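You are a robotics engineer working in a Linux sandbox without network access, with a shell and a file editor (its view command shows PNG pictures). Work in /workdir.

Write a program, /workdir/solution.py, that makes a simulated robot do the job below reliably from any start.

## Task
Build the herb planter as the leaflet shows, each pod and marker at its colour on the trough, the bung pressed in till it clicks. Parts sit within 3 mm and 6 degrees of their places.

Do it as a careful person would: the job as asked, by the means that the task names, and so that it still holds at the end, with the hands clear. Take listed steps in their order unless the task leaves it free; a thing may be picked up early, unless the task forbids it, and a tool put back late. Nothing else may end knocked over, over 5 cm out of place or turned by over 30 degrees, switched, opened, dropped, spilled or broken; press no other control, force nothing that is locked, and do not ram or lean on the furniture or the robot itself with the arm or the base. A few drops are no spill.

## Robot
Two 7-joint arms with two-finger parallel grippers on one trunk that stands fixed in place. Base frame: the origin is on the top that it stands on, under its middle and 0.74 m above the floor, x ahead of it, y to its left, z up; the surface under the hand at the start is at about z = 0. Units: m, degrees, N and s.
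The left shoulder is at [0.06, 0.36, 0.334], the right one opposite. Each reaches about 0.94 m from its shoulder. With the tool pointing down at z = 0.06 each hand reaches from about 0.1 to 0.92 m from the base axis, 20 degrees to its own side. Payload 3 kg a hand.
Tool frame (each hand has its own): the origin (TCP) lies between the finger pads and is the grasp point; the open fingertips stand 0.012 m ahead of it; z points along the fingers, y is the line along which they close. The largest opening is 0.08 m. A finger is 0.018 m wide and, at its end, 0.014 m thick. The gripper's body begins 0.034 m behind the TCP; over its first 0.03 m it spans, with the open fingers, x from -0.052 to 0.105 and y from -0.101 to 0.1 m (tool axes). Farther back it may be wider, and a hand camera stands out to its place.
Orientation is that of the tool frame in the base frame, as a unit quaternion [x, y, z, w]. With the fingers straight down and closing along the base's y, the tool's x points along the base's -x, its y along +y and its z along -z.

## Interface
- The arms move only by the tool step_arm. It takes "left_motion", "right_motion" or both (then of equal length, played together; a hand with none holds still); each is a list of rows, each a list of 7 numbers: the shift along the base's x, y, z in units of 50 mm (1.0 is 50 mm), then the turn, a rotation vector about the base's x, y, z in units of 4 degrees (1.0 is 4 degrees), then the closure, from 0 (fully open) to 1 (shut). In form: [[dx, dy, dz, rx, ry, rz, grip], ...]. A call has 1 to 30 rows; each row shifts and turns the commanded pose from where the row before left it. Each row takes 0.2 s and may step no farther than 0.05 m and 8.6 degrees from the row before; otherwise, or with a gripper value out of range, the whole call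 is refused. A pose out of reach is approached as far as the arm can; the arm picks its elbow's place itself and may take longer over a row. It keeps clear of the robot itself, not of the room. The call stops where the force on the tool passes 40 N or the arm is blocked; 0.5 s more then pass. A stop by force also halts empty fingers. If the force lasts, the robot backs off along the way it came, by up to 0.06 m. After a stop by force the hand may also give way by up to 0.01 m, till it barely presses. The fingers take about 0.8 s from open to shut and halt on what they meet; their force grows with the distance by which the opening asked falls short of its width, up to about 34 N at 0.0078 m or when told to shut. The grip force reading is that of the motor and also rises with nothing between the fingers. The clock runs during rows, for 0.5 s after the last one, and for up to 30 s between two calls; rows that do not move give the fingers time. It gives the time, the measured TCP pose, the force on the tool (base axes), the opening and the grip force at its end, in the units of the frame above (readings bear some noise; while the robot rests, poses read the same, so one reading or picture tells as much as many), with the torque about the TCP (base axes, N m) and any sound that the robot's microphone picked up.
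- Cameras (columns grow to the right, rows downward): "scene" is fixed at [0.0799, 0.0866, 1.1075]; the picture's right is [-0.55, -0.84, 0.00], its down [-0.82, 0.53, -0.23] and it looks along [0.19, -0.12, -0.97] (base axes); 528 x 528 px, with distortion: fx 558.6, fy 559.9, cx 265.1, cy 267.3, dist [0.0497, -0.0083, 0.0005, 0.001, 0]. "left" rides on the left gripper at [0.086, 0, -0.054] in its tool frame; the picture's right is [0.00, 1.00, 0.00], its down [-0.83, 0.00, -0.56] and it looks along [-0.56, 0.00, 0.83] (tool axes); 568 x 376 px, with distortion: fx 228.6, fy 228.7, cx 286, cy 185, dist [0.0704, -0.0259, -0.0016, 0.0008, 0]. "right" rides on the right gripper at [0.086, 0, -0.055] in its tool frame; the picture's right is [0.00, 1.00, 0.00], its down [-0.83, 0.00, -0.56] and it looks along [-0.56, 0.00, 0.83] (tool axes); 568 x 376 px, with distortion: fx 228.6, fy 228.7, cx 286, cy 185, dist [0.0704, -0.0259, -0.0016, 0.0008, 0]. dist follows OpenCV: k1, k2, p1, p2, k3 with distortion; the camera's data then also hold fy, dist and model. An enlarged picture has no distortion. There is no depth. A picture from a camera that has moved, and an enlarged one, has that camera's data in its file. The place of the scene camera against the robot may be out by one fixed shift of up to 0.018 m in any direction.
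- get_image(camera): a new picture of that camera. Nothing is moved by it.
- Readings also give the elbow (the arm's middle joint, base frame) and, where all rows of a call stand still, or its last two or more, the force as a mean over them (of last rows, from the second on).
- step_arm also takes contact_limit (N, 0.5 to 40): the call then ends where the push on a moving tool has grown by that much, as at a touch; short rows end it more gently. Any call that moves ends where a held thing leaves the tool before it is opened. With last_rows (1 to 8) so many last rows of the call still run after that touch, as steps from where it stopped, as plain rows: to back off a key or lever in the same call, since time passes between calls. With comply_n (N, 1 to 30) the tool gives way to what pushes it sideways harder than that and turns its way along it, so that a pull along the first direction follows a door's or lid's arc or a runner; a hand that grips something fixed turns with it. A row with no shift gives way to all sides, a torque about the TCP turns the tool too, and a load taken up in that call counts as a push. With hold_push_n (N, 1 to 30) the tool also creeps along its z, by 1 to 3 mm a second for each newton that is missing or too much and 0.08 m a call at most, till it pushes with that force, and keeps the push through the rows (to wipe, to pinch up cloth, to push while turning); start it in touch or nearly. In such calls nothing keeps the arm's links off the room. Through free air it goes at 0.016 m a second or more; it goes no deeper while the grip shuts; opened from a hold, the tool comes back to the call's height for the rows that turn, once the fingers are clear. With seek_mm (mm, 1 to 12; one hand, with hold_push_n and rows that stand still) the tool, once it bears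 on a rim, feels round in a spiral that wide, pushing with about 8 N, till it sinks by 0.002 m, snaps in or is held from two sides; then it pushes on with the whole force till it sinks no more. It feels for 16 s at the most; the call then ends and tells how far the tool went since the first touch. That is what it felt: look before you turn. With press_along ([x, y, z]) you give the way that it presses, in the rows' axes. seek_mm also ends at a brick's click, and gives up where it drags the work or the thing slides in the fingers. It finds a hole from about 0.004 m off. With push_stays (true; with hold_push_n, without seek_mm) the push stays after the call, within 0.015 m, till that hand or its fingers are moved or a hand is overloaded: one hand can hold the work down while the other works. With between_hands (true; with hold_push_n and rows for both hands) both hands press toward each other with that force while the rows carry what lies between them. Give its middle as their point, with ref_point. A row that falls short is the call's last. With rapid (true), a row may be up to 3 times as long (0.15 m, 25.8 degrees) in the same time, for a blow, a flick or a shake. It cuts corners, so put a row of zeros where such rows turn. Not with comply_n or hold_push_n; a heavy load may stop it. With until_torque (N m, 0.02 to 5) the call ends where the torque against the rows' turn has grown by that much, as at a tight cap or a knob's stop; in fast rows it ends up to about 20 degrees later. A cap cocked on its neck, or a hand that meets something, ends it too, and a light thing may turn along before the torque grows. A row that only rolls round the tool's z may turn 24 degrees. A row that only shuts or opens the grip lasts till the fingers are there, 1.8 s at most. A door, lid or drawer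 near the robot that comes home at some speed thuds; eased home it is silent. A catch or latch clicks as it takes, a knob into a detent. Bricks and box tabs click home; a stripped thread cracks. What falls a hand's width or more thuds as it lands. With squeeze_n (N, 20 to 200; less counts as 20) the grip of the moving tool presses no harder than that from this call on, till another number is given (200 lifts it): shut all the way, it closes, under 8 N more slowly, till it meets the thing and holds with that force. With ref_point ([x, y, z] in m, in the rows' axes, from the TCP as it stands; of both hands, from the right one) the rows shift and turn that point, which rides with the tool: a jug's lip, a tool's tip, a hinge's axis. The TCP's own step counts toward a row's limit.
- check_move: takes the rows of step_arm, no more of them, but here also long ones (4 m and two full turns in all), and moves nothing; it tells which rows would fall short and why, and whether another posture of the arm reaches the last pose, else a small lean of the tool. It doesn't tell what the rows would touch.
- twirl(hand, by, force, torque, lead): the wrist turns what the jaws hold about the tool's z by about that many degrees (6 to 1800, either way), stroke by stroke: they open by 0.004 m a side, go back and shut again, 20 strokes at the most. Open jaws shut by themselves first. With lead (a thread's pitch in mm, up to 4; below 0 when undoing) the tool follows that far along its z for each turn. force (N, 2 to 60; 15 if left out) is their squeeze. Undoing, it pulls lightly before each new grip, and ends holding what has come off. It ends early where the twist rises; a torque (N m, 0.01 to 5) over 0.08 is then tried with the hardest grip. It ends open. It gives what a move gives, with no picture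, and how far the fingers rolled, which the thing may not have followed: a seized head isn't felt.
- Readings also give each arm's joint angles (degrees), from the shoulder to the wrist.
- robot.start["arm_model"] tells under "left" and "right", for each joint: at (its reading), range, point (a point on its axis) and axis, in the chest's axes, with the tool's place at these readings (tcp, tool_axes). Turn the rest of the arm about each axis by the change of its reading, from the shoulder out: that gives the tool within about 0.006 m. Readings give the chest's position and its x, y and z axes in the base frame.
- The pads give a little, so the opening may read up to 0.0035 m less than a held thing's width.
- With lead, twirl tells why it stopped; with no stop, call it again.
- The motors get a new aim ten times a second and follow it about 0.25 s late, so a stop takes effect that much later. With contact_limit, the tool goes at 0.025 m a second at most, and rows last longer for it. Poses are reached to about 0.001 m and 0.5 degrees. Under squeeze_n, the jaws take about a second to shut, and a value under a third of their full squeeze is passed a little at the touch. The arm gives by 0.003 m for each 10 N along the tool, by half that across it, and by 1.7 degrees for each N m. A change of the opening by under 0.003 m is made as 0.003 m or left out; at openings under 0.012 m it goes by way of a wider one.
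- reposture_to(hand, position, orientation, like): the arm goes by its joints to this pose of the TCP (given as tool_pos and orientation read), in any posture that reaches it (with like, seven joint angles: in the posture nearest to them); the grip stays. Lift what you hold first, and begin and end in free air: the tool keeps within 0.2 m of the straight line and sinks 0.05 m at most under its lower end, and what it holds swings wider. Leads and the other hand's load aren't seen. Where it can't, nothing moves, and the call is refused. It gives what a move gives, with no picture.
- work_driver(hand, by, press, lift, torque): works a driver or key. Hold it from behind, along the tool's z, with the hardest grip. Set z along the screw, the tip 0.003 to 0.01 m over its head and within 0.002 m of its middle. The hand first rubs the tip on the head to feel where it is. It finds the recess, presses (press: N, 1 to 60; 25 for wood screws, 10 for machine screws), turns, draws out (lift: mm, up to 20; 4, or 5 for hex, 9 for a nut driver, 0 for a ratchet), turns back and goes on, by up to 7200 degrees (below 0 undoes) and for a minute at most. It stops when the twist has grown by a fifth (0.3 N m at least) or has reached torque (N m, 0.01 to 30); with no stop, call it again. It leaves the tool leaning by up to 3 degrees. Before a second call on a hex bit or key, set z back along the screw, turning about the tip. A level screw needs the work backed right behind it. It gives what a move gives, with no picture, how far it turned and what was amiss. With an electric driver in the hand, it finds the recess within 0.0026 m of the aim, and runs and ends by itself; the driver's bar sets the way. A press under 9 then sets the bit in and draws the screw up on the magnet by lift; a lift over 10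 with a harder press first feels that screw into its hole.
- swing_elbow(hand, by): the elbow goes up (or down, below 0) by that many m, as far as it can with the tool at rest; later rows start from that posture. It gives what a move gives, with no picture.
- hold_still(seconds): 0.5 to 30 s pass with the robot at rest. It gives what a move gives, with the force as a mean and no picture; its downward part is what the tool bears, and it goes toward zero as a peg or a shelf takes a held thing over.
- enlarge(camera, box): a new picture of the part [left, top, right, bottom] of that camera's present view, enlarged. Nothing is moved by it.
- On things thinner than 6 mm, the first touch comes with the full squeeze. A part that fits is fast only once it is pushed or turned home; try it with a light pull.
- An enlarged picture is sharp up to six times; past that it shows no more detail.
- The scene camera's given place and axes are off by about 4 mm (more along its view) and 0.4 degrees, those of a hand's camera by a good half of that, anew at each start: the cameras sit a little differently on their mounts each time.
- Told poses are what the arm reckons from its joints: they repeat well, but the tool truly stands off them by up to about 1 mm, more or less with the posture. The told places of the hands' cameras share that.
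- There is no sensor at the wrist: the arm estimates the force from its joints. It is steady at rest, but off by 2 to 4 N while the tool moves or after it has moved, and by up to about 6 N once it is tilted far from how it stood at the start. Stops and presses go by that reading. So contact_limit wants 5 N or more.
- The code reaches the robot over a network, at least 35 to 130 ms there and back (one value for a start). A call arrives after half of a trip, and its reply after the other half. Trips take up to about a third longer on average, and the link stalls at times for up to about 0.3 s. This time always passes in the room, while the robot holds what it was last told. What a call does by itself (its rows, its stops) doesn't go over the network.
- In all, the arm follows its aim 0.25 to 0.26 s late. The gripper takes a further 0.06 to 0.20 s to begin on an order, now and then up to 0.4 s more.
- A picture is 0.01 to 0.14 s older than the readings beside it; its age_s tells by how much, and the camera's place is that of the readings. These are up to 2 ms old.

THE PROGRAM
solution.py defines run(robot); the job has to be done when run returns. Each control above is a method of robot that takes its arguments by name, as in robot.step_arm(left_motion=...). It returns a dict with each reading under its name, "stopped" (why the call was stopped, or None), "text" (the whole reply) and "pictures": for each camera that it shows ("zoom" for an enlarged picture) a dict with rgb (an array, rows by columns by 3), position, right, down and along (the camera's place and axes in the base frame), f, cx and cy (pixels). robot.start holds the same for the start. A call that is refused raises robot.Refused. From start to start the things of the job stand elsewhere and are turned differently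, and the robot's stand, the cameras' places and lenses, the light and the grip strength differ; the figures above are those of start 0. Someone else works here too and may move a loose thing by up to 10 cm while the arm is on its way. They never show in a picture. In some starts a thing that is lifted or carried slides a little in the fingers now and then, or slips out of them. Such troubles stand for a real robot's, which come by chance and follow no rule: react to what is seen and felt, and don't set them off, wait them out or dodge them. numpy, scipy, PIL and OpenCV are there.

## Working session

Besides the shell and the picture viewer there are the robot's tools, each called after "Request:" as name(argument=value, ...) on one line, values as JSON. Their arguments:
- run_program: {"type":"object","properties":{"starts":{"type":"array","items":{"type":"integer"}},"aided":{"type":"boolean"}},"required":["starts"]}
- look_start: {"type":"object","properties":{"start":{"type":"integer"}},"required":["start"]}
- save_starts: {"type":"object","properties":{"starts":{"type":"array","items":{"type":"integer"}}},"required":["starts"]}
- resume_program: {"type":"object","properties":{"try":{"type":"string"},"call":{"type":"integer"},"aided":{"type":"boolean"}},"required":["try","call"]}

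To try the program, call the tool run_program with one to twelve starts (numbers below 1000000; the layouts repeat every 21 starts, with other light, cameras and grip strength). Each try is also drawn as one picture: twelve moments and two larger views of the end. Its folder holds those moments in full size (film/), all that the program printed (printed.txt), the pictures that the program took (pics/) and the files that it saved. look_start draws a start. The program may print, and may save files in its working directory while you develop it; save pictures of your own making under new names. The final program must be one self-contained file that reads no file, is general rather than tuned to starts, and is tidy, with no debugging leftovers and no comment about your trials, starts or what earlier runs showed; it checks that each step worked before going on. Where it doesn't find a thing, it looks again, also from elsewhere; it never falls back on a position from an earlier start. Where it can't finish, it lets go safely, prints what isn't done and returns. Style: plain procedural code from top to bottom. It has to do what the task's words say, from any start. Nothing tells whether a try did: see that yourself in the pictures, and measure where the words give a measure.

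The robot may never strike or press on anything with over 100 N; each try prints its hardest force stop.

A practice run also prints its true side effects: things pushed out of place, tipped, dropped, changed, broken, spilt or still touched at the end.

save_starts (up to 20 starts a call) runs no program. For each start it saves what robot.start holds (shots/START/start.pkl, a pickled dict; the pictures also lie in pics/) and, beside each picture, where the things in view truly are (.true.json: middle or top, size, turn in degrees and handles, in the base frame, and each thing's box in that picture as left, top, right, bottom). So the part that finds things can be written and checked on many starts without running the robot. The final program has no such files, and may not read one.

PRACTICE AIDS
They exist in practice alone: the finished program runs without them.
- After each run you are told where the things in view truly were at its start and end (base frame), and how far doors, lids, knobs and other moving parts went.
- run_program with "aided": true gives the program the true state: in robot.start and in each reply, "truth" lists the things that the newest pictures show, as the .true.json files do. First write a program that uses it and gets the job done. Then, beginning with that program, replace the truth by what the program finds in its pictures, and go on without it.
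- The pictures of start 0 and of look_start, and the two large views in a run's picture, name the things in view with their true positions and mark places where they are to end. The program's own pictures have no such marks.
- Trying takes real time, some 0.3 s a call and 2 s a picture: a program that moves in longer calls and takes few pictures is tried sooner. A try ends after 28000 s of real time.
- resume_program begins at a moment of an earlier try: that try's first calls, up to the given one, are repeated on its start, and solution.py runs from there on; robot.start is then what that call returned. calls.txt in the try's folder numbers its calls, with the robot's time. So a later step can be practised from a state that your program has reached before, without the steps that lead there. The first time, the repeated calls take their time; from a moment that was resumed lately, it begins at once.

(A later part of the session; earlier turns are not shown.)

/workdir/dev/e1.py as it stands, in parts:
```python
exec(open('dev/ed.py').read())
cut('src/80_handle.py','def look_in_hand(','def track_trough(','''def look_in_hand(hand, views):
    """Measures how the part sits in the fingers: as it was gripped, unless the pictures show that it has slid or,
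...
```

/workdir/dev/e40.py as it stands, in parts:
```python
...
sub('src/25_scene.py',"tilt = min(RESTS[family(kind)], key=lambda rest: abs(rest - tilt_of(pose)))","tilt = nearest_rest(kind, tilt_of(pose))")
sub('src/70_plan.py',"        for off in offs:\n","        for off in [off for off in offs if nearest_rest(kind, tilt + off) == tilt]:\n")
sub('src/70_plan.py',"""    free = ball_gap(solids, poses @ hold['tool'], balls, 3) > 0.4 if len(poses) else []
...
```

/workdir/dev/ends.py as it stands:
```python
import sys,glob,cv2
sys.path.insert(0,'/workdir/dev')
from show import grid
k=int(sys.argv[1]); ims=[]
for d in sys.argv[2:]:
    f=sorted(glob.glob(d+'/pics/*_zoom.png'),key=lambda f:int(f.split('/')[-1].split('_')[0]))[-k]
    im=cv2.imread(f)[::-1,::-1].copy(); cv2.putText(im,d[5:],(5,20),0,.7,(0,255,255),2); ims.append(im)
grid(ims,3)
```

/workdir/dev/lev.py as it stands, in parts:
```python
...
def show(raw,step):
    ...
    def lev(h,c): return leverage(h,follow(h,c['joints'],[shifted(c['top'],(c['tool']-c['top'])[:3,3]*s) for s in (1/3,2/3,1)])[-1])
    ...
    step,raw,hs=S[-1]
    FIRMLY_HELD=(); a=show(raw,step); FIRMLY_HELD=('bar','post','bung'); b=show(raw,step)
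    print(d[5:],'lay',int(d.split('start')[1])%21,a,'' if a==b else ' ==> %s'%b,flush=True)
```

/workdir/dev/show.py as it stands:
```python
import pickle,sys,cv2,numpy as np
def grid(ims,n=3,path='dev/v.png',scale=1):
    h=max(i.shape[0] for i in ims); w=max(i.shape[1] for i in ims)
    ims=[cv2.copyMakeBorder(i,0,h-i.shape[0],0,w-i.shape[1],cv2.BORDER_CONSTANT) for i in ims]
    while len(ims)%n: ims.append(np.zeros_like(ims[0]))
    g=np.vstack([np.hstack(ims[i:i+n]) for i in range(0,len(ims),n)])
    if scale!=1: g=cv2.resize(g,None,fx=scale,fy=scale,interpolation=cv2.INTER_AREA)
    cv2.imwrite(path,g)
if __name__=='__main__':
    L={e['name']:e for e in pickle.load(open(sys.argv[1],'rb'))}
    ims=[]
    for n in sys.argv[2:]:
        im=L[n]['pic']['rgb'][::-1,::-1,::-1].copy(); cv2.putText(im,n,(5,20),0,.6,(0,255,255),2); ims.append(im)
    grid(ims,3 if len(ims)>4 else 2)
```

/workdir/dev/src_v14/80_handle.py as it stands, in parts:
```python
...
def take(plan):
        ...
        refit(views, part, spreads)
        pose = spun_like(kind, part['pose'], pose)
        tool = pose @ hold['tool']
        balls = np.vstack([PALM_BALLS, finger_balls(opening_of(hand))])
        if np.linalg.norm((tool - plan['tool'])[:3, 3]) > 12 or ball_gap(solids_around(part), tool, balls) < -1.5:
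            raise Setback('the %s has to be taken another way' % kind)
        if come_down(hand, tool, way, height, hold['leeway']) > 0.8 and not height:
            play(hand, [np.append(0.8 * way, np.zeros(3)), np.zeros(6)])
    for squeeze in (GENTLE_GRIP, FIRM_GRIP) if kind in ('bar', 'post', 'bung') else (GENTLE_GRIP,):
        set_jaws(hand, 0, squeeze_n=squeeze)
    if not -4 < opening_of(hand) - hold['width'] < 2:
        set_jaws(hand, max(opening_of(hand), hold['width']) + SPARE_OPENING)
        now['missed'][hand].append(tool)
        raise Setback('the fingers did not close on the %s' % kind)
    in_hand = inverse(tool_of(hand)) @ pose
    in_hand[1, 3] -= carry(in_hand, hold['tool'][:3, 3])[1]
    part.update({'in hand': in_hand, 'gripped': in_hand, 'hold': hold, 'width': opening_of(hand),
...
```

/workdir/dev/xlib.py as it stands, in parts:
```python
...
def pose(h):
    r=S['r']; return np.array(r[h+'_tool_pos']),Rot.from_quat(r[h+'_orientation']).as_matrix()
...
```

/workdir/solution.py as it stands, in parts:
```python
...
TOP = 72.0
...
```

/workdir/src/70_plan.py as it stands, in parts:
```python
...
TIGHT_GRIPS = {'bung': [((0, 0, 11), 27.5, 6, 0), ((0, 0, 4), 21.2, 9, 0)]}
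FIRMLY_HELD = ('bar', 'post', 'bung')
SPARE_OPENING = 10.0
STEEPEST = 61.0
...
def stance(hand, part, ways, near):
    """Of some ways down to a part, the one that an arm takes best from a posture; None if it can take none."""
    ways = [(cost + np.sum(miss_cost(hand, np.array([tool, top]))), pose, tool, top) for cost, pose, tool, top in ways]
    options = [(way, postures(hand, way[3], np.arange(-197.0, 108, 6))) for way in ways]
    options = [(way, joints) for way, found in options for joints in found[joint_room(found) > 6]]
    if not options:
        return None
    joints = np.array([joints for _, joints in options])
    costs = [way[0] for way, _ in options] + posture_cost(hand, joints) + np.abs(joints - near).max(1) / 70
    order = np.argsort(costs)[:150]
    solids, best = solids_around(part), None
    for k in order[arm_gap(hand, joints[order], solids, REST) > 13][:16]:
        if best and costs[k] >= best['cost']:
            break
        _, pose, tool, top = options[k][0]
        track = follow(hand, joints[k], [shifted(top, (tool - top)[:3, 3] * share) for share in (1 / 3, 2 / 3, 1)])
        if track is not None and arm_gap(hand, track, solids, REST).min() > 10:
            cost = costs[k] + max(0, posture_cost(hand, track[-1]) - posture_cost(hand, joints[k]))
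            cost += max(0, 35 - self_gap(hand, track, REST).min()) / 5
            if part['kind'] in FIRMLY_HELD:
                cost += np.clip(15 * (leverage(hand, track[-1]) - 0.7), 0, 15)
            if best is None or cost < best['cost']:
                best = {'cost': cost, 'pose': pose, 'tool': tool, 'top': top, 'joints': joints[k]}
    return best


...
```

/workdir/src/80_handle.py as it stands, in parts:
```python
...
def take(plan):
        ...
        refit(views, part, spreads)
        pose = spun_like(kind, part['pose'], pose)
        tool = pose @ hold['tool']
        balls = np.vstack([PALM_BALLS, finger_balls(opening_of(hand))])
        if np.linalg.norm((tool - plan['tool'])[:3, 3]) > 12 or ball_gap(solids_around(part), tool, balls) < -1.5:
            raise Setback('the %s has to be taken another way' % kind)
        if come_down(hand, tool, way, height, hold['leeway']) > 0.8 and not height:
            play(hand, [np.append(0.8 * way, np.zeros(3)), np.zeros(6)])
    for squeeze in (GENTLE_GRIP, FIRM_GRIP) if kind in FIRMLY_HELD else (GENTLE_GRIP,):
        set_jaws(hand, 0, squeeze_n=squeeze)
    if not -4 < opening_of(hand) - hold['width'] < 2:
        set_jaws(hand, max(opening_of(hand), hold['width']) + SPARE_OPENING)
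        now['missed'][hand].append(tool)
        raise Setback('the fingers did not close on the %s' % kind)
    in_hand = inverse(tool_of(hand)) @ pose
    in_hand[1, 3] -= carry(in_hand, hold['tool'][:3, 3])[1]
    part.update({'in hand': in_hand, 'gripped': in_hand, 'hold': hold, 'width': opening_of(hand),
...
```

```bash
cd /workdir && export OMP_NUM_THREADS=1 OPENBLAS_NUM_THREADS=1 && python3 - <<'P'
def sub(f,a,b):
    s=open(f).read(); assert s.count(a)==1,(f,a); open(f,'w').write(s.replace(a,b))
sub('src/70_plan.py',"FIRMLY_HELD = ('bar', 'post', 'bung')\n",'')
sub('src/80_handle.py',"if kind in FIRMLY_HELD else","if kind in ('bar', 'post', 'bung') else")
sub('src/70_plan.py',"if part['kind'] in FIRMLY_HELD:","if part['kind'] == 'bung' and pose[2, 3] > TOP / 2:")
sub('src/70_plan.py','''the one that an arm takes best from a posture; None if it can take none."""''','''the one that an arm takes best from a posture; None if it can take none. At the
    bung's seat the arm has to be able to press finely."""''')
sub('dev/lev.py',"FIRMLY_HELD=(); a=show(raw,step); FIRMLY_HELD=('bar','post','bung'); b=show(raw,step)","a=b=show(raw,step)")
P
(timeout 100 python3 dev/lev.py runs/093_start237 runs/083_start228 runs/083_start219 runs/083_start223 > /tmp/a.txt 2>&1 &) ; timeout 100 python3 dev/lev.py runs/071_start312 runs/075_start195 runs/075_start198 runs/077_start204 runs/075_start194 > /tmp/b.txt 2>&1; sleep 2; cat /tmp/a.txt /tmp/b.txt
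dev/build.sh && python3 dev/lint.py; diff dev/final_v14.py solution.py; cp solution.py dev/final_v15.py; cp -r src dev/src_v15; md5sum solution.py; ls runs | sed 's/.*start//' | sort -nu | awk '$1>=243' | tr '\n' ' '
```

```text
093_start237 lay 6 r c9 lean0 yaw-87 L0.31 | press l yaw153 L0.23 
083_start228 lay 18 l c14 lean0 yaw92 L0.31 | press l yaw92 L0.28 
083_start219 lay 9 r c21 lean0 yaw-89 L0.40 | press r yaw-104 L0.37 
083_start223 lay 13 r c20 lean23 yaw77 L0.20 | press r yaw61 L0.52 
071_start312 lay 18 l c15 lean0 yaw91 L0.39 | press l yaw91 L0.30 
075_start195 lay 6 r c21 lean7 yaw-87 L0.44 | press l yaw-12 L0.27 
075_start198 lay 9 r c16 lean0 yaw-89 L0.55 | press r yaw-104 L0.39 
077_start204 lay 15 r c19 lean30 yaw72 L0.19 | press r yaw57 L0.64 
075_start194 lay 5 l c13 lean0 yaw93 L0.51 | press r yaw-42 L0.23 
2560 lines
unused function run
['s pose with its middle over a spot and its lowest point at the spot', 'joint angles', 'orientation', 'left the tool', 'has slipped out of the fingers', 'measured', 'down', 'along', 'position', 'zoom', 'tinge', 'cholesky', 's pose together with how each hand', 'same', 's pose in the part', 'the trough is nowhere to be seen', 'is not where it was', 'the trough was not where it had been', 's place for the plate', 'the plate has caught on the rim', 'has been set down as it was held', 'snap', 'click', 'the bung has not clicked home', 'does not show at its seat', 'cannot be taken as it seems to lie', 'does not go home']
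over120 0 over130 0 (120, 2349)
484a485,496
> def tool_rates(hand, joints):
>     """The tool's pose in a posture, and how far a degree of each joint shifts and turns it; a degree counts as 4 mm."""
>     tools = tool_at(hand, joints + np.vstack([np.zeros(7), np.eye(7) * 0.01]))
>     spin = (tools[1:, :3, :3] @ tools[0, :3, :3].T)[:, [2, 0, 1], [1, 2, 0]]
>     return tools[0], 100 * np.hstack([tools[1:, :3, 3] - tools[0, :3, 3], 4 * np.degrees(spin)])
> 
> 
> def leverage(hand, joints):
>     """The degrees that the joints turn to lower the tool by a mm. The more, the less finely the arm can press."""
>     return np.linalg.norm(np.linalg.pinv(tool_rates(hand, joints)[1])[2])
> 
> 
490,491c502,503
<             tools = tool_at(hand, q + np.vstack([np.zeros(7), np.eye(7) * 0.01]))
<             miss = np.concatenate([pose[:3, 3] - tools[0, :3, 3], 4 * turn_between(tools[0], pose)])
---
>             tool, rates = tool_rates(hand, q)
>             miss = np.concatenate([pose[:3, 3] - tool[:3, 3], 4 * turn_between(tool, pose)])
494,495d505
<             spin = tools[1:, :3, :3] @ tools[0, :3, :3].T
<             rates = 100 * np.hstack([tools[1:, :3, 3] - tools[0, :3, 3], 4 * np.degrees(spin[:, [2, 0, 1], [1, 2, 0]])])
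1681c1691,1692
<     """Of some ways down to a part, the one that an arm takes best from a posture; None if it can take none."""
---
>     """Of some ways down to a part, the one that an arm takes best from a posture; None if it can take none. At the
>     bung's seat the arm has to be able to press finely."""
1698a1710,1711
>             if part['kind'] == 'bung' and pose[2, 3] > TOP / 2:
>                 cost += np.clip(15 * (leverage(hand, track[-1]) - 0.7), 0, 15)
b4b4b3087ec304f7ab7c754d45eac4f6  solution.py
300 301 302 303 304 305 306 307 308 309 310 311 312 313 314 315 316 317 318 319 320 321 
```

Request:
run_program(starts=[237,258,249,261,243,244,245,246,247,248,250,256])

```text
start 237: the program ran to its end; ended at 1370 s after 650 calls; force stops 0; side effects: none; picture: runs/094_start237/film.png
truly, at the start (base frame, m): herb planter trough middle [0.289, -0.176, 0.041], turned -87.0 degrees; pot plate middle [0.157, -0.114, 0.018], turned -88.0 degrees; pot basket middle [0.186, -0.359, 0.038], turned 76.0 degrees; seedling dome middle [0.22, -0.564, 0.037], turned -2.0 degrees; basil pod middle [0.26, 0.048, 0.042], turned -87.0 degrees; basil marker middle [0.222, 0.111, 0.034], turned -87.0 degrees; pot basket middle [0.3, -0.41, 0.038], turned -87.0 degrees; seedling dome middle [0.305, -0.505, 0.037], turned -87.0 degrees; thyme pod middle [0.405, 0.064, 0.042], turned -14.0 degrees; thyme marker middle [0.277, 0.114, 0.034], turned -87.0 degrees; pot basket middle [0.439, -0.386, 0.038], turned -69.0 degrees; seedling dome middle [0.413, -0.538, 0.037], turned -24.0 degrees; chives pod middle [0.185, 0.044, 0.042], turned -87.0 degrees; chives marker middle [0.167, 0.109, 0.034], turned -87.0 degrees; gauge tube middle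 [0.179, 0.174, 0.052], turned -87.0 degrees; level float middle [0.244, 0.178, 0.06], turned -87.0 degrees
truly, at the end (base frame, m): herb planter trough middle [0.292, -0.176, 0.041], turned -87.0 degrees; pot plate middle [0.299, -0.176, 0.074], turned -87.0 degrees; pot basket middle [0.303, -0.242, 0.063], turned 132.0 degrees; seedling dome middle [0.303, -0.242, 0.108], turned 56.0 degrees; basil pod middle [0.297, -0.11, 0.071], turned -128.0 degrees; basil marker middle [0.249, -0.112, 0.079], turned 93.0 degrees; pot basket middle [0.3, -0.176, 0.063], turned -76.0 degrees; seedling dome middle [0.299, -0.176, 0.108], turned -32.0 degrees; thyme pod middle [0.3, -0.175, 0.071], turned -28.0 degrees; thyme marker middle [0.253, -0.178, 0.079], turned -87.0 degrees; pot basket middle [0.296, -0.11, 0.063], turned -46.0 degrees; seedling dome middle [0.296, -0.11, 0.108], turned 47.0 degrees; chives pod middle [0.304, -0.242, 0.071], turned -43.0 degrees; chives marker middle [0.256, -0.244, 0.079], turned 93.0 degrees; gauge tube middle [0.267, -0.298, 0.06], turned 104.0 degrees; level float middle [0.267, -0.298, 0.068], turned -11.0 degrees
The planter is built.

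start 258: the program ran to its end; ended at 1808 s after 672 calls; force stops 0; side effects: none; picture: runs/094_start258/film.png
truly, at the start (base frame, m): herb planter trough middle [0.289, -0.176, 0.041], turned -87.0 degrees; pot plate middle [0.157, -0.114, 0.018], turned -88.0 degrees; pot basket middle [0.186, -0.359, 0.038], turned 76.0 degrees; seedling dome middle [0.22, -0.564, 0.037], turned -2.0 degrees; basil pod middle [0.26, 0.048, 0.042], turned -87.0 degrees; basil marker middle [0.222, 0.111, 0.034], turned -87.0 degrees; pot basket middle [0.3, -0.41, 0.038], turned -87.0 degrees; seedling dome middle [0.305, -0.505, 0.037], turned -87.0 degrees; thyme pod middle [0.405, 0.064, 0.042], turned -14.0 degrees; thyme marker middle [0.277, 0.114, 0.034], turned -87.0 degrees; pot basket middle [0.439, -0.386, 0.038], turned -69.0 degrees; seedling dome middle [0.413, -0.538, 0.037], turned -24.0 degrees; chives pod middle [0.185, 0.044, 0.042], turned -87.0 degrees; chives marker middle [0.167, 0.109, 0.034], turned -87.0 degrees; gauge tube middle [0.179, 0.174, 0.052], turned -87.0 degrees; level float middle [0.244, 0.178, 0.06], turned -87.0 degrees
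truly, at the end (base frame, m): herb planter trough middle [0.29, -0.175, 0.041], turned -87.0 degrees; pot plate middle [0.297, -0.176, 0.074], turned 93.0 degrees; pot basket middle [0.301, -0.242, 0.063], turned 143.0 degrees; seedling dome middle [0.301, -0.241, 0.108], turned -126.0 degrees; basil pod middle [0.295, -0.11, 0.071], turned -103.0 degrees; basil marker middle [0.248, -0.111, 0.079], turned 93.0 degrees; pot basket middle [0.298, -0.175, 0.063], turned -70.0 degrees; seedling dome middle [0.299, -0.175, 0.108], turned -23.0 degrees; thyme pod middle [0.298, -0.175, 0.071], turned -49.0 degrees; thyme marker middle [0.251, -0.178, 0.079], turned -87.0 degrees; pot basket middle [0.294, -0.11, 0.063], turned -5.0 degrees; seedling dome middle [0.295, -0.109, 0.108], turned -3.0 degrees; chives pod middle [0.302, -0.241, 0.071], turned -135.0 degrees; chives marker middle [0.254, -0.243, 0.079], turned 93.0 degrees; gauge tube middle [0.405, -0.489, 0.052], turned 75.0 degrees; level float middle [0.244, 0.178, 0.06], turned -87.0 degrees
Not done: bung, tube, float, post, post, bar.

start 249: the program ran to its end; ended at 1144 s after 598 calls; force stops 0; side effects: none; picture: runs/094_start249/film.png
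truly, at the start (base frame, m): herb planter trough middle [0.288, -0.087, 0.041], turned -88.0 degrees; pot plate middle [0.174, -0.09, 0.018], turned -88.0 degrees; pot basket middle [0.196, -0.314, 0.038], turned -35.0 degrees; seedling dome middle [0.169, -0.438, 0.037], turned 62.0 degrees; basil pod middle [0.264, 0.137, 0.042], turned -88.0 degrees; basil marker middle [0.227, 0.201, 0.034], turned -88.0 degrees; pot basket middle [0.294, -0.322, 0.038], turned -88.0 degrees; seedling dome middle [0.313, -0.445, 0.037], turned -91.0 degrees; thyme pod middle [0.421, 0.184, 0.042], turned -63.0 degrees; thyme marker middle [0.282, 0.203, 0.034], turned -88.0 degrees; pot basket middle [0.386, -0.319, 0.038], turned -88.0 degrees; seedling dome middle [0.401, -0.462, 0.037], turned -7.0 degrees; chives pod middle [0.189, 0.135, 0.042], turned -88.0 degrees; chives marker middle [0.172, 0.2, 0.034], turned -88.0 degrees; gauge tube middle [0.185, 0.265, 0.052], turned -88.0 degrees; level float middle [0.25, 0.267, 0.06], turned -88.0 degrees
truly, at the end (base frame, m): herb planter trough middle [0.289, -0.087, 0.041], turned -88.0 degrees; pot plate middle [0.296, -0.087, 0.074], turned -88.0 degrees; pot basket middle [0.298, -0.153, 0.063], turned -3.0 degrees; seedling dome middle [0.298, -0.153, 0.108], turned 119.0 degrees; basil pod middle [0.294, -0.021, 0.071], turned -108.0 degrees; basil marker middle [0.248, -0.022, 0.079], turned -88.0 degrees; pot basket middle [0.296, -0.087, 0.063], turned -101.0 degrees; seedling dome middle [0.296, -0.087, 0.108], turned -31.0 degrees; thyme pod middle [0.296, -0.086, 0.071], turned -87.0 degrees; thyme marker middle [0.25, -0.088, 0.079], turned -88.0 degrees; pot basket middle [0.294, -0.021, 0.063],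 turned -79.0 degrees; seedling dome middle [0.295, -0.021, 0.108], turned 28.0 degrees; chives pod middle [0.299, -0.153, 0.071], turned -80.0 degrees; chives marker middle [0.252, -0.154, 0.079], turned 91.0 degrees; gauge tube middle [0.262, -0.209, 0.06], turned 136.0 degrees; level float middle [0.262, -0.209, 0.068], turned 106.0 degrees
The planter is built.

start 261: the program ran to its end; ended at 1256 s after 659 calls; force stops 0; side effects: none; picture: runs/094_start261/film.png
truly, at the start (base frame, m): herb planter trough middle [0.362, -0.175, 0.041], turned -89.0 degrees; pot plate middle [0.248, -0.177, 0.018], turned -89.0 degrees; pot basket middle [0.181, -0.42, 0.022], turned -41.0 degrees; seedling dome middle [0.284, -0.525, 0.037], turned -95.0 degrees; basil pod middle [0.341, 0.05, 0.042], turned -89.0 degrees; basil marker middle [0.305, 0.114, 0.034], turned -89.0 degrees; pot basket middle [0.351, -0.409, 0.038], turned -129.0 degrees; seedling dome middle [0.366, -0.547, 0.037], turned -8.0 degrees; thyme pod middle [0.469, 0.028, 0.042], turned 80.0 degrees; pot basket middle [0.456, -0.409, 0.038], turned -89.0 degrees; seedling dome middle [0.515, -0.523, 0.037], turned 16.0 degrees; chives pod middle [0.17, -0.035, 0.016], turned -92.0 degrees; chives marker middle [0.25, 0.114, 0.034], turned -89.0 degrees; gauge tube middle [0.265, 0.179, 0.052], turned -89.0 degrees; level float middle [0.33, 0.18, 0.06], turned -89.0 degrees; lamp post middle [0.43, 0.116, 0.095], turned -89.0 degrees
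truly, at the end (base frame, m): herb planter trough middle [0.362, -0.175, 0.041], turned -89.0 degrees; pot plate middle [0.37, -0.174, 0.074], turned -89.0 degrees; pot basket middle [0.371, -0.24, 0.063], turned 106.0 degrees; seedling dome middle [0.371, -0.241, 0.108], turned 118.0 degrees; basil pod middle [0.369, -0.108, 0.071], turned -90.0 degrees; basil marker middle [0.322, -0.11, 0.079], turned -89.0 degrees; pot basket middle [0.37, -0.174, 0.063], turned -80.0 degrees; seedling dome middle [0.37, -0.174, 0.108], turned 61.0 degrees; thyme pod middle [0.37, -0.175, 0.071], turned 87.0 degrees; thyme marker middle [0.323, -0.175, 0.079], turned -89.0 degrees; pot basket middle [0.369, -0.108, 0.063], turned -30.0 degrees; seedling dome middle [0.369, -0.108, 0.108], turned 55.0 degrees; chives pod middle [0.371, -0.24, 0.071], turned -168.0 degrees; chives marker middle [0.324, -0.241, 0.079], turned -89.0 degrees; gauge tube middle [0.334, -0.296, 0.06], turned 42.0 degrees; level float middle [0.333, -0.297, 0.068], turned -36.0 degrees
Setback: the basket has turned in the fingers.
Setback: the basket stuck 44 mm short of its seat.
Setback: the fingers did not close on the dome.
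Setback: the dome is not where it was.
The planter is built.

start 243: the program ran to its end; ended at 1151 s after 610 calls; force stops 0; side effects: none; picture: runs/094_start243/film.png
truly, at the start (base frame, m): herb planter trough middle [0.31, -0.137, 0.041], turned -90.0 degrees; pot plate middle [0.154, -0.081, 0.017], turned -111.0 degrees; pot basket middle [0.216, -0.372, 0.038], turned -90.0 degrees; seedling dome middle [0.173, -0.494, 0.037], turned -143.0 degrees; basil pod middle [0.258, 0.097, 0.042], turned 166.0 degrees; basil marker middle [0.257, 0.153, 0.034], turned -90.0 degrees; pot basket middle [0.308, -0.372, 0.038], turned -90.0 degrees; seedling dome middle [0.293, -0.51, 0.037], turned -44.0 degrees; thyme pod middle [0.417, 0.093, 0.042], turned 3.0 degrees; thyme marker middle [0.312, 0.153, 0.034], turned -90.0 degrees; pot basket middle [0.422, -0.348, 0.038], turned 10.0 degrees; seedling dome middle [0.443, -0.544, 0.032], turned -10.0 degrees; level float middle [0.282, 0.218, 0.06], turned -90.0 degrees; lamp post middle [0.382, 0.153, 0.095], turned -90.0 degrees; lamp post middle [0.382, 0.218, 0.095], turned -90.0 degrees; grow light bar middle [0.427, -0.137, 0.057], turned -90.0 degrees
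truly, at the end (base frame, m): herb planter trough middle [0.31, -0.136, 0.041], turned -90.0 degrees; pot plate middle [0.318, -0.136, 0.074], turned -90.0 degrees; pot basket middle [0.317, -0.203, 0.063], turned -32.0 degrees; seedling dome middle [0.317, -0.203, 0.108], turned -62.0 degrees; basil pod middle [0.318, -0.07, 0.071], turned 163.0 degrees; basil marker middle [0.271, -0.07, 0.079], turned -90.0 degrees; pot basket middle [0.317, -0.136, 0.063], turned -80.0 degrees; seedling dome middle [0.316, -0.136, 0.108], turned 6.0 degrees; thyme pod middle [0.317, -0.135, 0.071], turned 1.0 degrees; thyme marker middle [0.271, -0.136, 0.079], turned -91.0 degrees; pot basket middle [0.318, -0.07, 0.063], turned 52.0 degrees; seedling dome middle [0.318, -0.069, 0.108], turned -11.0 degrees; chives pod middle [0.318, -0.202, 0.071], turned 111.0 degrees; chives marker middle [0.27, -0.202, 0.079], turned -90.0 degrees; gauge tube middle [0.279, -0.257, 0.06], turned 101.0 degrees; level float middle [0.278, -0.257, 0.068], turned -45.0 degrees
Setback: the yellow pod has turned in the fingers.
The planter is built.

start 244: the program ran to its end; ended at 1022 s after 570 calls; force stops 0; side effects: none; picture: runs/094_start244/film.png
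truly, at the start (base frame, m): herb planter trough middle [0.355, -0.123, 0.041], turned -89.0 degrees; pot plate middle [0.241, -0.126, 0.018], turned -89.0 degrees; pot basket middle [0.267, -0.36, 0.038], turned -89.0 degrees; seedling dome middle [0.236, -0.446, 0.037], turned 128.0 degrees; basil pod middle [0.367, 0.11, 0.042], turned -114.0 degrees; basil marker middle [0.295, 0.166, 0.034], turned -89.0 degrees; pot basket middle [0.359, -0.358, 0.038], turned -89.0 degrees; seedling dome middle [0.358, -0.481, 0.037], turned 57.0 degrees; thyme pod middle [0.434, 0.127, 0.042], turned 77.0 degrees; thyme marker middle [0.35, 0.167, 0.034], turned -89.0 degrees; pot basket middle [0.468, -0.334, 0.038], turned 159.0 degrees; seedling dome middle [0.457, -0.508, 0.037], turned -66.0 degrees; chives pod middle [0.22, 0.045, 0.042], turned 150.0 degrees; chives marker middle [0.24, 0.164, 0.034], turned -89.0 degrees; gauge tube middle [0.254, 0.23, 0.052], turned -89.0 degrees; level float middle [0.319, 0.231, 0.06], turned -89.0 degrees
truly, at the end (base frame, m): herb planter trough middle [0.354, -0.123, 0.041], turned -89.0 degrees; pot plate middle [0.362, -0.123, 0.074], turned -88.0 degrees; pot basket middle [0.364, -0.189, 0.063], turned -51.0 degrees; seedling dome middle [0.364, -0.188, 0.108], turned -175.0 degrees; basil pod middle [0.36, -0.056, 0.071], turned -153.0 degrees; basil marker middle [0.313, -0.058, 0.079], turned -88.0 degrees; pot basket middle [0.362, -0.123, 0.063], turned -38.0 degrees; seedling dome middle [0.362, -0.123, 0.108], turned 124.0 degrees; thyme pod middle [0.362, -0.123, 0.071], turned -3.0 degrees; thyme marker middle [0.315, -0.124, 0.079], turned -88.0 degrees; pot basket middle [0.36, -0.057, 0.063], turned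 -159.0 degrees; seedling dome middle [0.36, -0.057, 0.108], turned -16.0 degrees; chives pod middle [0.363, -0.188, 0.071], turned 80.0 degrees; chives marker middle [0.317, -0.19, 0.079], turned -88.0 degrees; gauge tube middle [0.328, -0.245, 0.06], turned 39.0 degrees; level float middle [0.328, -0.245, 0.068], turned -112.0 degrees
Setback: the right hand was held up on its way down.
The planter is built.

start 245: the program ran to its end; ended at 1099 s after 599 calls; force stops 0; side effects: none; picture: runs/094_start245/film.png
truly, at the start (base frame, m): herb planter trough middle [0.364, -0.124, 0.041], turned -89.0 degrees; pot plate middle [0.224, -0.118, 0.018], turned 70.0 degrees; pot basket middle [0.27, -0.339, 0.038], turned 84.0 degrees; seedling dome middle [0.218, -0.512, 0.032], turned -157.0 degrees; basil pod middle [0.343, 0.101, 0.042], turned -89.0 degrees; basil marker middle [0.308, 0.165, 0.034], turned -89.0 degrees; pot basket middle [0.262, -0.418, 0.038], turned -11.0 degrees; seedling dome middle [0.349, -0.46, 0.037], turned -58.0 degrees; thyme pod middle [0.418, 0.102, 0.042], turned -89.0 degrees; thyme marker middle [0.363, 0.166, 0.034], turned -89.0 degrees; pot basket middle [0.492, -0.341, 0.038], turned 175.0 degrees; seedling dome middle [0.407, -0.343, 0.037], turned -70.0 degrees; chives pod middle [0.171, 0.071, 0.017], turned 104.0 degrees; chives marker middle [0.253, 0.165, 0.034], turned -89.0 degrees; gauge tube middle [0.267, 0.23, 0.052], turned -89.0 degrees; level float middle [0.332, 0.231, 0.06], turned -89.0 degrees
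truly, at the end (base frame, m): herb planter trough middle [0.363, -0.124, 0.041], turned -89.0 degrees; pot plate middle [0.372, -0.124, 0.074], turned 91.0 degrees; pot basket middle [0.371, -0.124, 0.063], turned 115.0 degrees; seedling dome middle [0.373, -0.19, 0.108], turned -90.0 degrees; basil pod middle [0.369, -0.058, 0.071], turned -117.0 degrees; basil marker middle [0.323, -0.058, 0.079], turned -89.0 degrees; pot basket middle [0.372, -0.19, 0.063], turned 42.0 degrees; seedling dome middle [0.371, -0.124, 0.108], turned 27.0 degrees; thyme pod middle [0.37, -0.124, 0.071], turned -124.0 degrees; thyme marker middle [0.324, -0.125, 0.079], turned -89.0 degrees; pot basket middle [0.37, -0.058, 0.063], turned -121.0 degrees; seedling dome middle [0.37, -0.057, 0.108], turned -48.0 degrees; chives pod middle [0.373, -0.19, 0.071], turned 57.0 degrees; chives marker middle [0.325, -0.191, 0.079], turned -89.0 degrees; gauge tube middle [0.336, -0.245, 0.06], turned 99.0 degrees; level float middle [0.336, -0.245, 0.068], turned 50.0 degrees
Setback: the dome has slipped out of the fingers.
The planter is built.

start 246: the program ran to its end; ended at 948 s after 528 calls; force stops 0; side effects: none; picture: runs/094_start246/film.png
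truly, at the start (base frame, m): herb planter trough middle [0.329, -0.171, 0.041], turned -92.0 degrees; pot plate middle [0.215, -0.166, 0.018], turned -92.0 degrees; basil pod middle [0.32, 0.055, 0.042], turned -92.0 degrees; basil marker middle [0.287, 0.121, 0.034], turned -92.0 degrees; seedling dome middle [0.437, -0.476, 0.037], turned 111.0 degrees; thyme pod middle [0.459, 0.097, 0.042], turned 124.0 degrees; thyme marker middle [0.342, 0.119, 0.034], turned -92.0 degrees; pot basket middle [0.461, -0.394, 0.038], turned -88.0 degrees; chives pod middle [0.204, 0.055, 0.042], turned -6.0 degrees; chives marker middle [0.232, 0.123, 0.034], turned -92.0 degrees; gauge tube middle [0.25, 0.187, 0.052], turned -92.0 degrees; level float middle [0.315, 0.185, 0.06], turned -92.0 degrees; lamp post middle [0.412, 0.116, 0.095], turned -92.0 degrees; lamp post middle [0.415, 0.181, 0.095], turned -92.0 degrees; grow light bar middle [0.446, -0.176, 0.057], turned -92.0 degrees; filler bung middle [0.213, -0.353, 0.021], turned -167.0 degrees
truly, at the end (base frame, m): herb planter trough middle [0.328, -0.171, 0.041], turned -92.0 degrees; pot plate middle [0.336, -0.171, 0.074], turned -92.0 degrees; pot basket middle [0.334, -0.237, 0.063], turned 123.0 degrees; seedling dome middle [0.334, -0.237, 0.108], turned -28.0 degrees; basil pod middle [0.339, -0.105, 0.071], turned -127.0 degrees; basil marker middle [0.292, -0.104, 0.079], turned -92.0 degrees; pot basket middle [0.337, -0.171, 0.063], turned -1.0 degrees; seedling dome middle [0.337, -0.17, 0.108], turned 144.0 degrees; thyme pod middle [0.336, -0.171, 0.071], turned 143.0 degrees; thyme marker middle [0.29, -0.17, 0.079], turned -92.0 degrees; pot basket middle [0.339, -0.105, 0.063], turned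 -68.0 degrees; seedling dome middle [0.339, -0.104, 0.108], turned 145.0 degrees; chives pod middle [0.334, -0.236, 0.071], turned 39.0 degrees; chives marker middle [0.287, -0.235, 0.079], turned -92.0 degrees; gauge tube middle [0.294, -0.291, 0.06], turned 129.0 degrees; level float middle [0.294, -0.291, 0.068], turned 135.0 degrees
The planter is built.

start 247: the program ran to its end; ended at 1015 s after 553 calls; force stops 1, the hardest at 41 N; side effects: none; picture: runs/094_start247/film.png
truly, at the start (base frame, m): herb planter trough middle [0.349, -0.144, 0.041], turned -94.0 degrees; pot plate middle [0.235, -0.137, 0.018], turned -94.0 degrees; pot basket middle [0.258, -0.358, 0.038], turned -78.0 degrees; seedling dome middle [0.21, -0.521, 0.037], turned -3.0 degrees; basil pod middle [0.346, 0.081, 0.042], turned -94.0 degrees; basil marker middle [0.315, 0.149, 0.034], turned -94.0 degrees; pot basket middle [0.333, -0.379, 0.038], turned -94.0 degrees; seedling dome middle [0.327, -0.474, 0.037], turned -94.0 degrees; thyme pod middle [0.464, 0.084, 0.042], turned 93.0 degrees; thyme marker middle [0.37, 0.145, 0.034], turned -94.0 degrees; pot basket middle [0.455, -0.405, 0.038], turned 170.0 degrees; seedling dome middle [0.441, -0.557, 0.033], turned -14.0 degrees; chives pod middle [0.219, 0.097, 0.042], turned 29.0 degrees; chives marker middle [0.26, 0.152, 0.034], turned -94.0 degrees; gauge tube middle [0.279, 0.216, 0.052], turned -94.0 degrees; level float middle [0.344, 0.212, 0.06], turned -94.0 degrees
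truly, at the end (base frame, m): herb planter trough middle [0.348, -0.144, 0.041], turned -93.0 degrees; pot plate middle [0.356, -0.145, 0.074], turned -93.0 degrees; pot basket middle [0.353, -0.21, 0.063], turned -30.0 degrees; seedling dome middle [0.353, -0.21, 0.108], turned 83.0 degrees; basil pod middle [0.359, -0.079, 0.071], turned -145.0 degrees; basil marker middle [0.313, -0.076, 0.079], turned -94.0 degrees; pot basket middle [0.357, -0.145, 0.063], turned -66.0 degrees; seedling dome middle [0.357, -0.144, 0.108], turned -29.0 degrees; thyme pod middle [0.357, -0.144, 0.071], turned 43.0 degrees; thyme marker middle [0.309, -0.142, 0.079], turned -93.0 degrees; pot basket middle [0.36, -0.079, 0.063], turned -143.0 degrees; seedling dome middle [0.359, -0.08, 0.108], turned 44.0 degrees; chives pod middle [0.353, -0.21, 0.071], turned 51.0 degrees; chives marker middle [0.305, -0.208, 0.079], turned -94.0 degrees; gauge tube middle [0.311, -0.263, 0.06], turned 116.0 degrees; level float middle [0.311, -0.263, 0.068], turned 136.0 degrees
The planter is built.

start 248: the program ran to its end; ended at 1104 s after 577 calls; force stops 0; side effects: none; picture: runs/094_start248/film.png
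truly, at the start (base frame, m): herb planter trough middle [0.358, -0.149, 0.041], turned -91.0 degrees; pot plate middle [0.244, -0.146, 0.018], turned -91.0 degrees; pot basket middle [0.259, -0.381, 0.038], turned -91.0 degrees; seedling dome middle [0.255, -0.51, 0.037], turned 43.0 degrees; basil pod middle [0.389, 0.048, 0.042], turned -10.0 degrees; basil marker middle [0.311, 0.143, 0.034], turned -91.0 degrees; pot basket middle [0.351, -0.383, 0.038], turned -91.0 degrees; seedling dome middle [0.349, -0.478, 0.037], turned -91.0 degrees; thyme pod middle [0.453, 0.068, 0.042], turned 147.0 degrees; thyme marker middle [0.366, 0.141, 0.034], turned -91.0 degrees; pot basket middle [0.443, -0.386, 0.038], turned -91.0 degrees; seedling dome middle [0.512, -0.472, 0.035], turned -25.0 degrees; chives pod middle [0.27, 0.078, 0.042], turned -91.0 degrees; chives marker middle [0.256, 0.144, 0.034], turned -91.0 degrees; gauge tube middle [0.273, 0.208, 0.052], turned -91.0 degrees; level float middle [0.338, 0.207, 0.06], turned -91.0 degrees
truly, at the end (base frame, m): herb planter trough middle [0.357, -0.148, 0.041], turned -91.0 degrees; pot plate middle [0.365, -0.149, 0.074], turned -91.0 degrees; pot basket middle [0.364, -0.215, 0.063], turned -61.0 degrees; seedling dome middle [0.364, -0.214, 0.108], turned -82.0 degrees; basil pod middle [0.367, -0.083, 0.071], turned -15.0 degrees; basil marker middle [0.32, -0.081, 0.079], turned -91.0 degrees; pot basket middle [0.365, -0.148, 0.063], turned -37.0 degrees; seedling dome middle [0.365, -0.148, 0.108], turned -42.0 degrees; thyme pod middle [0.366, -0.149, 0.071], turned 155.0 degrees; thyme marker middle [0.318, -0.148, 0.079], turned -91.0 degrees; pot basket middle [0.366, -0.082, 0.063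], turned -83.0 degrees; seedling dome middle [0.367, -0.082, 0.108], turned 5.0 degrees; chives pod middle [0.363, -0.214, 0.071], turned -99.0 degrees; chives marker middle [0.317, -0.213, 0.079], turned -91.0 degrees; gauge tube middle [0.324, -0.269, 0.06], turned 42.0 degrees; level float middle [0.325, -0.269, 0.068], turned -52.0 degrees
The planter is built.

start 250: the program ran to its end; ended at 970 s after 554 calls; force stops 0; side effects: none; picture: runs/094_start250/film.png
truly, at the start (base frame, m): herb planter trough middle [0.357, -0.135, 0.041], turned -88.0 degrees; pot plate middle [0.217, -0.12, 0.018], turned -67.0 degrees; pot basket middle [0.225, -0.384, 0.038], turned -89.0 degrees; seedling dome middle [0.233, -0.501, 0.037], turned 160.0 degrees; basil pod middle [0.331, 0.089, 0.042], turned -88.0 degrees; basil marker middle [0.294, 0.153, 0.034], turned -88.0 degrees; pot basket middle [0.364, -0.37, 0.038], turned -88.0 degrees; seedling dome middle [0.353, -0.538, 0.034], turned -14.0 degrees; thyme pod middle [0.441, 0.081, 0.042], turned 154.0 degrees; pot basket middle [0.436, -0.343, 0.038], turned 3.0 degrees; seedling dome middle [0.459, -0.462, 0.037], turned -88.0 degrees; chives pod middle [0.217, 0.027, 0.042], turned -2.0 degrees; chives marker middle [0.239, 0.151, 0.034], turned -88.0 degrees; gauge tube middle [0.252, 0.216, 0.052], turned -88.0 degrees; level float middle [0.317, 0.219, 0.06], turned -88.0 degrees; lamp post middle [0.419, 0.157, 0.095], turned -88.0 degrees
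truly, at the end (base frame, m): herb planter trough middle [0.356, -0.135, 0.041], turned -88.0 degrees; pot plate middle [0.364, -0.135, 0.074], turned -88.0 degrees; pot basket middle [0.367, -0.201, 0.063], turned -8.0 degrees; seedling dome middle [0.366, -0.201, 0.108], turned 82.0 degrees; basil pod middle [0.363, -0.069, 0.071], turned -104.0 degrees; basil marker middle [0.315, -0.07, 0.079], turned -88.0 degrees; pot basket middle [0.364, -0.135, 0.063], turned -27.0 degrees; seedling dome middle [0.364, -0.134, 0.108], turned 104.0 degrees; thyme pod middle [0.364, -0.134, 0.071], turned 149.0 degrees; thyme marker middle [0.317, -0.137, 0.079], turned -88.0 degrees; pot basket middle [0.362, -0.069, 0.063], turned 48.0 degrees; seedling dome middle [0.362, -0.07, 0.108], turned -44.0 degrees; chives pod middle [0.366, -0.201, 0.071], turned -2.0 degrees; chives marker middle [0.32, -0.202, 0.079], turned -88.0 degrees; gauge tube middle [0.331, -0.257, 0.06], turned 37.0 degrees; level float middle [0.33, -0.256, 0.068], turned -103.0 degrees
The planter is built.

start 256: the program ran to its end; ended at 1216 s after 620 calls; force stops 0; side effects: none; picture: runs/094_start256/film.png
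truly, at the start (base frame, m): herb planter trough middle [0.308, -0.08, 0.041], turned -90.0 degrees; pot plate middle [0.194, -0.08, 0.018], turned -90.0 degrees; pot basket middle [0.22, -0.325, 0.038], turned -173.0 degrees; seedling dome middle [0.161, -0.44, 0.037], turned 2.0 degrees; basil pod middle [0.29, 0.145, 0.042], turned -90.0 degrees; basil marker middle [0.255, 0.21, 0.034], turned -90.0 degrees; pot basket middle [0.307, -0.315, 0.038], turned -90.0 degrees; seedling dome middle [0.269, -0.481, 0.034], turned -12.0 degrees; thyme pod middle [0.441, 0.188, 0.042], turned 0.0 degrees; thyme marker middle [0.31, 0.21, 0.034], turned -90.0 degrees; pot basket middle [0.383, -0.302, 0.038], turned -65.0 degrees; seedling dome middle [0.446, -0.415, 0.037], turned 79.0 degrees; chives pod middle [0.197, 0.086, 0.042], turned 35.0 degrees; chives marker middle [0.2, 0.21, 0.034], turned -90.0 degrees; gauge tube middle [0.215, 0.275, 0.052], turned -90.0 degrees; level float middle [0.28, 0.275, 0.06], turned -90.0 degrees
truly, at the end (base frame, m): herb planter trough middle [0.307, -0.079, 0.041], turned -90.0 degrees; pot plate middle [0.315, -0.08, 0.074], turned -90.0 degrees; pot basket middle [0.315, -0.146, 0.063], turned -127.0 degrees; seedling dome middle [0.314, -0.145, 0.108], turned 57.0 degrees; basil pod middle [0.316, -0.013, 0.071], turned -82.0 degrees; basil marker middle [0.269, -0.013, 0.079], turned -90.0 degrees; pot basket middle [0.315, -0.08, 0.063], turned -69.0 degrees; seedling dome middle [0.315, -0.079, 0.108], turned 136.0 degrees; thyme pod middle [0.315, -0.08, 0.071], turned -64.0 degrees; thyme marker middle [0.268, -0.079, 0.079], turned -90.0 degrees; pot basket middle [0.316, -0.013, 0.063], turned -19.0 degrees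; seedling dome middle [0.315, -0.013, 0.108], turned 108.0 degrees; chives pod middle [0.314, -0.145, 0.071], turned 71.0 degrees; chives marker middle [0.268, -0.145, 0.079], turned -90.0 degrees; gauge tube middle [0.277, -0.2, 0.06], turned -28.0 degrees; level float middle [0.276, -0.2, 0.068], turned 82.0 degrees
The planter is built.
```

```bash
cd /workdir && md5sum solution.py dev/final_v15.py && ls -la --time-style=full-iso runs/094_start258 runs/094_start256 | cut -c20- && python3 dev/ends.py 1 runs/094_* && awk '{d=$2-p; p=$2; if ($1>380) printf "%s:%s%s(%.0f) ", $1, substr($4,1,3), (d>9?"*":""), $2}' runs/094_start258/calls.txt
```

```text
b4b4b3087ec304f7ab7c754d45eac4f6  solution.py
b4b4b3087ec304f7ab7c754d45eac4f6  dev/final_v15.py


t agent    4096 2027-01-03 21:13:48.774945726 +0000 .
t agent   12288 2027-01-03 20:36:52.046864706 +0000 ..
t agent   13160 1970-01-01 00:00:00.000000000 +0000 calls.txt
t agent    4096 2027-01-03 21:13:48.534945717 +0000 film
t agent 1173449 1970-01-01 00:00:00.000000000 +0000 film.png
t agent   16384 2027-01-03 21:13:18.619064417 +0000 pics
t agent      22 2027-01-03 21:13:22.174944754 +0000 printed.txt
t agent  126773 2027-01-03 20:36:50.836734059 +0000 solution.py



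t agent    4096 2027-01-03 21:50:27.631026092 +0000 .
t agent   12288 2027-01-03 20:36:52.046864706 +0000 ..
t agent   14438 1970-01-01 00:00:00.000000000 +0000 calls.txt
t agent    4096 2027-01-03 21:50:27.407026084 +0000 film
t agent 1246483 1970-01-01 00:00:00.000000000 +0000 film.png
t agent   16384 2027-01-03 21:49:28.962270084 +0000 pics
t agent      46 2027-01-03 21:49:45.032377996 +0000 printed.txt
t agent  126773 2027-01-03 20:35:54.851132406 +0000 solution.py
381:rep(813) 382:rep(815) 383:rep(818) 384:ste(819) 385:enl(819) 386:ste(824) 387:enl(824) 388:ste(827) 389:ste(830) 390:ste(832) 391:rep(834) 392:ste(834) 393:enl(834) 394:ste(841) 395:enl(841) 396:ste(844) 397:ste(845) 398:ste(847) 399:ste(849) 400:ste*(880) 401:rep(881) 402:ste(882) 403:enl(882) 404:ste(888) 405:enl(888) 406:ste(891) 407:ste(893) 408:ste(896) 409:rep(897) 410:ste(898) 411:enl(898) 412:ste(904) 413:enl(904) 414:ste(908) 415:ste(908) 416:ste(910) 417:ste(912) 418:ste*(944) 419:rep(945) 420:ste(946) 421:enl(946) 422:ste(951) 423:enl(951) 424:ste(954) 425:ste(957) 426:ste(959) 427:rep(961) 428:ste(962) 429:enl(962) 430:ste(968) 431:enl(968) 432:ste(971) 433:ste(972) 434:ste(974) 435:ste(976) 436:ste*(1007) 437:rep(1009) 438:ste(1010) 439:enl(1010) 440:ste(1015) 441:enl(1015) 442:ste(1018) 443:ste(1021) 444:ste(1023) 445:rep(1024) 446:ste(1025) 447:enl(1026) 448:ste(1032) 449:enl(1032) 450:ste(1035) 451:ste(1036) 452:ste(1038) 453:ste(1040) 454:ste*(1071) 455:rep(1072) 456:ste(1073) 457:enl(1074) 458:ste(1078) 459:enl(1079) 460:ste(1082) 461:ste(1084) 462:ste(1087) 463:rep(1088) 464:ste(1089) 465:enl(1089) 466:ste(1095) 467:enl(1095) 468:ste(1098) 469:ste(1099) 470:ste(1101) 471:ste(1103) 472:ste*(1135) 473:rep(1136) 474:ste(1137) 475:enl(1137) 476:ste(1142) 477:enl(1142) 478:ste(1145) 479:ste(1148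) 480:ste(1150) 481:rep(1152) 482:ste(1153) 483:enl(1153) 484:ste(1159) 485:enl(1159) 486:ste(1162) 487:ste(1163) 488:ste(1165) 489:ste(1167) 490:ste*(1199) 491:rep(1200) 492:ste(1201) 493:enl(1201) 494:ste(1206) 495:enl(1206) 496:ste(1209) 497:ste(1212) 498:ste(1214) 499:rep(1216) 500:ste(1216) 501:enl(1217) 502:ste(1223) 503:enl(1223) 504:ste(1226) 505:ste(1227) 506:ste(1229) 507:ste(1231) 508:ste*(1262) 509:rep(1264) 510:ste(1264) 511:enl(1264) 512:ste(1270) 513:enl(1270) 514:ste(1273) 515:ste(1276) 516:ste(1278) 517:rep(1279) 518:ste(1280) 519:enl(1280) 520:ste(1286) 521:enl(1286) 522:ste(1290) 523:ste(1291) 524:ste(1293) 525:ste(1294) 526:ste*(1326) 527:rep(1327) 528:ste(1328) 529:enl(1328) 530:ste(1334) 531:enl(1334) 532:ste(1337) 533:ste(1340) 534:ste(1342) 535:rep(1343) 536:ste(1344) 537:enl(1344) 538:ste(1350) 539:enl(1350) 540:ste(1354) 541:ste(1355) 542:ste(1357) 543:ste(1358) 544:ste*(1390) 545:rep(1391) 546:ste(1392) 547:enl(1392) 548:ste(1398) 549:enl(1398) 550:ste(1401) 551:ste(1403) 552:ste(1406) 553:rep(1407) 554:ste(1408) 555:enl(1408) 556:ste(1414) 557:enl(1414) 558:ste(1418) 559:ste(1418) 560:ste(1420) 561:ste(1422) 562:ste*(1454) 563:rep(1455) 564:ste(1456) 565:enl(1456) 566:ste(1461) 567:enl(1461) 568:ste(1464) 569:ste(1467) 570:ste(1470) 571:rep(1470) 572:ste(1471) 573:enl(1472) 574:ste(1478) 575:enl(1478) 576:ste(1481) 577:ste(1482) 578:ste(1484) 579:ste(1486) 580:ste*(1517) 581:rep(1518) 582:ste(1519) 583:enl(1520) 584:ste(1525) 585:enl(1525) 586:ste(1528) 587:ste(1531) 588:ste(1533) 589:rep(1534) 590:ste(1535) 591:enl(1536) 592:ste(1542) 593:enl(1542) 594:ste(1545) 595:ste(1546) 596:ste(1548) 597:ste(1550) 598:ste*(1581) 599:rep(1582) 600:ste(1583) 601:enl(1583) 602:ste(1589) 603:enl(1589) 604:ste(1592) 605:ste(1594) 606:ste(1597) 607:rep(1598)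 608:ste(1599) 609:enl(1599) 610:ste(1605) 611:enl(1606) 612:ste(1609) 613:ste(1610) 614:ste(1612) 615:ste(1614) 616:ste*(1645) 617:rep(1646) 618:ste(1647) 619:enl(1647) 620:ste(1652) 621:enl(1653) 622:ste(1656) 623:ste(1659) 624:ste(1661) 625:rep(1662) 626:ste(1663) 627:enl(1663) 628:ste(1669) 629:enl(1670) 630:ste(1672) 631:ste(1673) 632:ste(1675) 633:ste(1677) 634:ste*(1709) 635:rep(1710) 636:ste(1711) 637:enl(1711) 638:ste(1716) 639:enl(1716) 640:ste(1719) 641:ste(1722) 642:ste(1724) 643:rep(1726) 644:ste(1726) 645:enl(1726) 646:ste(1733) 647:enl(1733) 648:ste(1736) 649:ste(1737) 650:ste(1739) 651:ste(1741) 652:ste*(1772) 653:rep(1774) 654:ste(1774) 655:enl(1774) 656:ste(1780) 657:enl(1780) 658:ste(1783) 659:ste(1786) 660:ste(1788) 661:rep(1789) 662:ste(1790) 663:enl(1790) 664:ste(1796) 665:enl(1796) 666:ste(1800) 667:ste(1801) 668:ste(1802) 669:ste(1804) 670:rep(1805) 671:rep(1808) 
```

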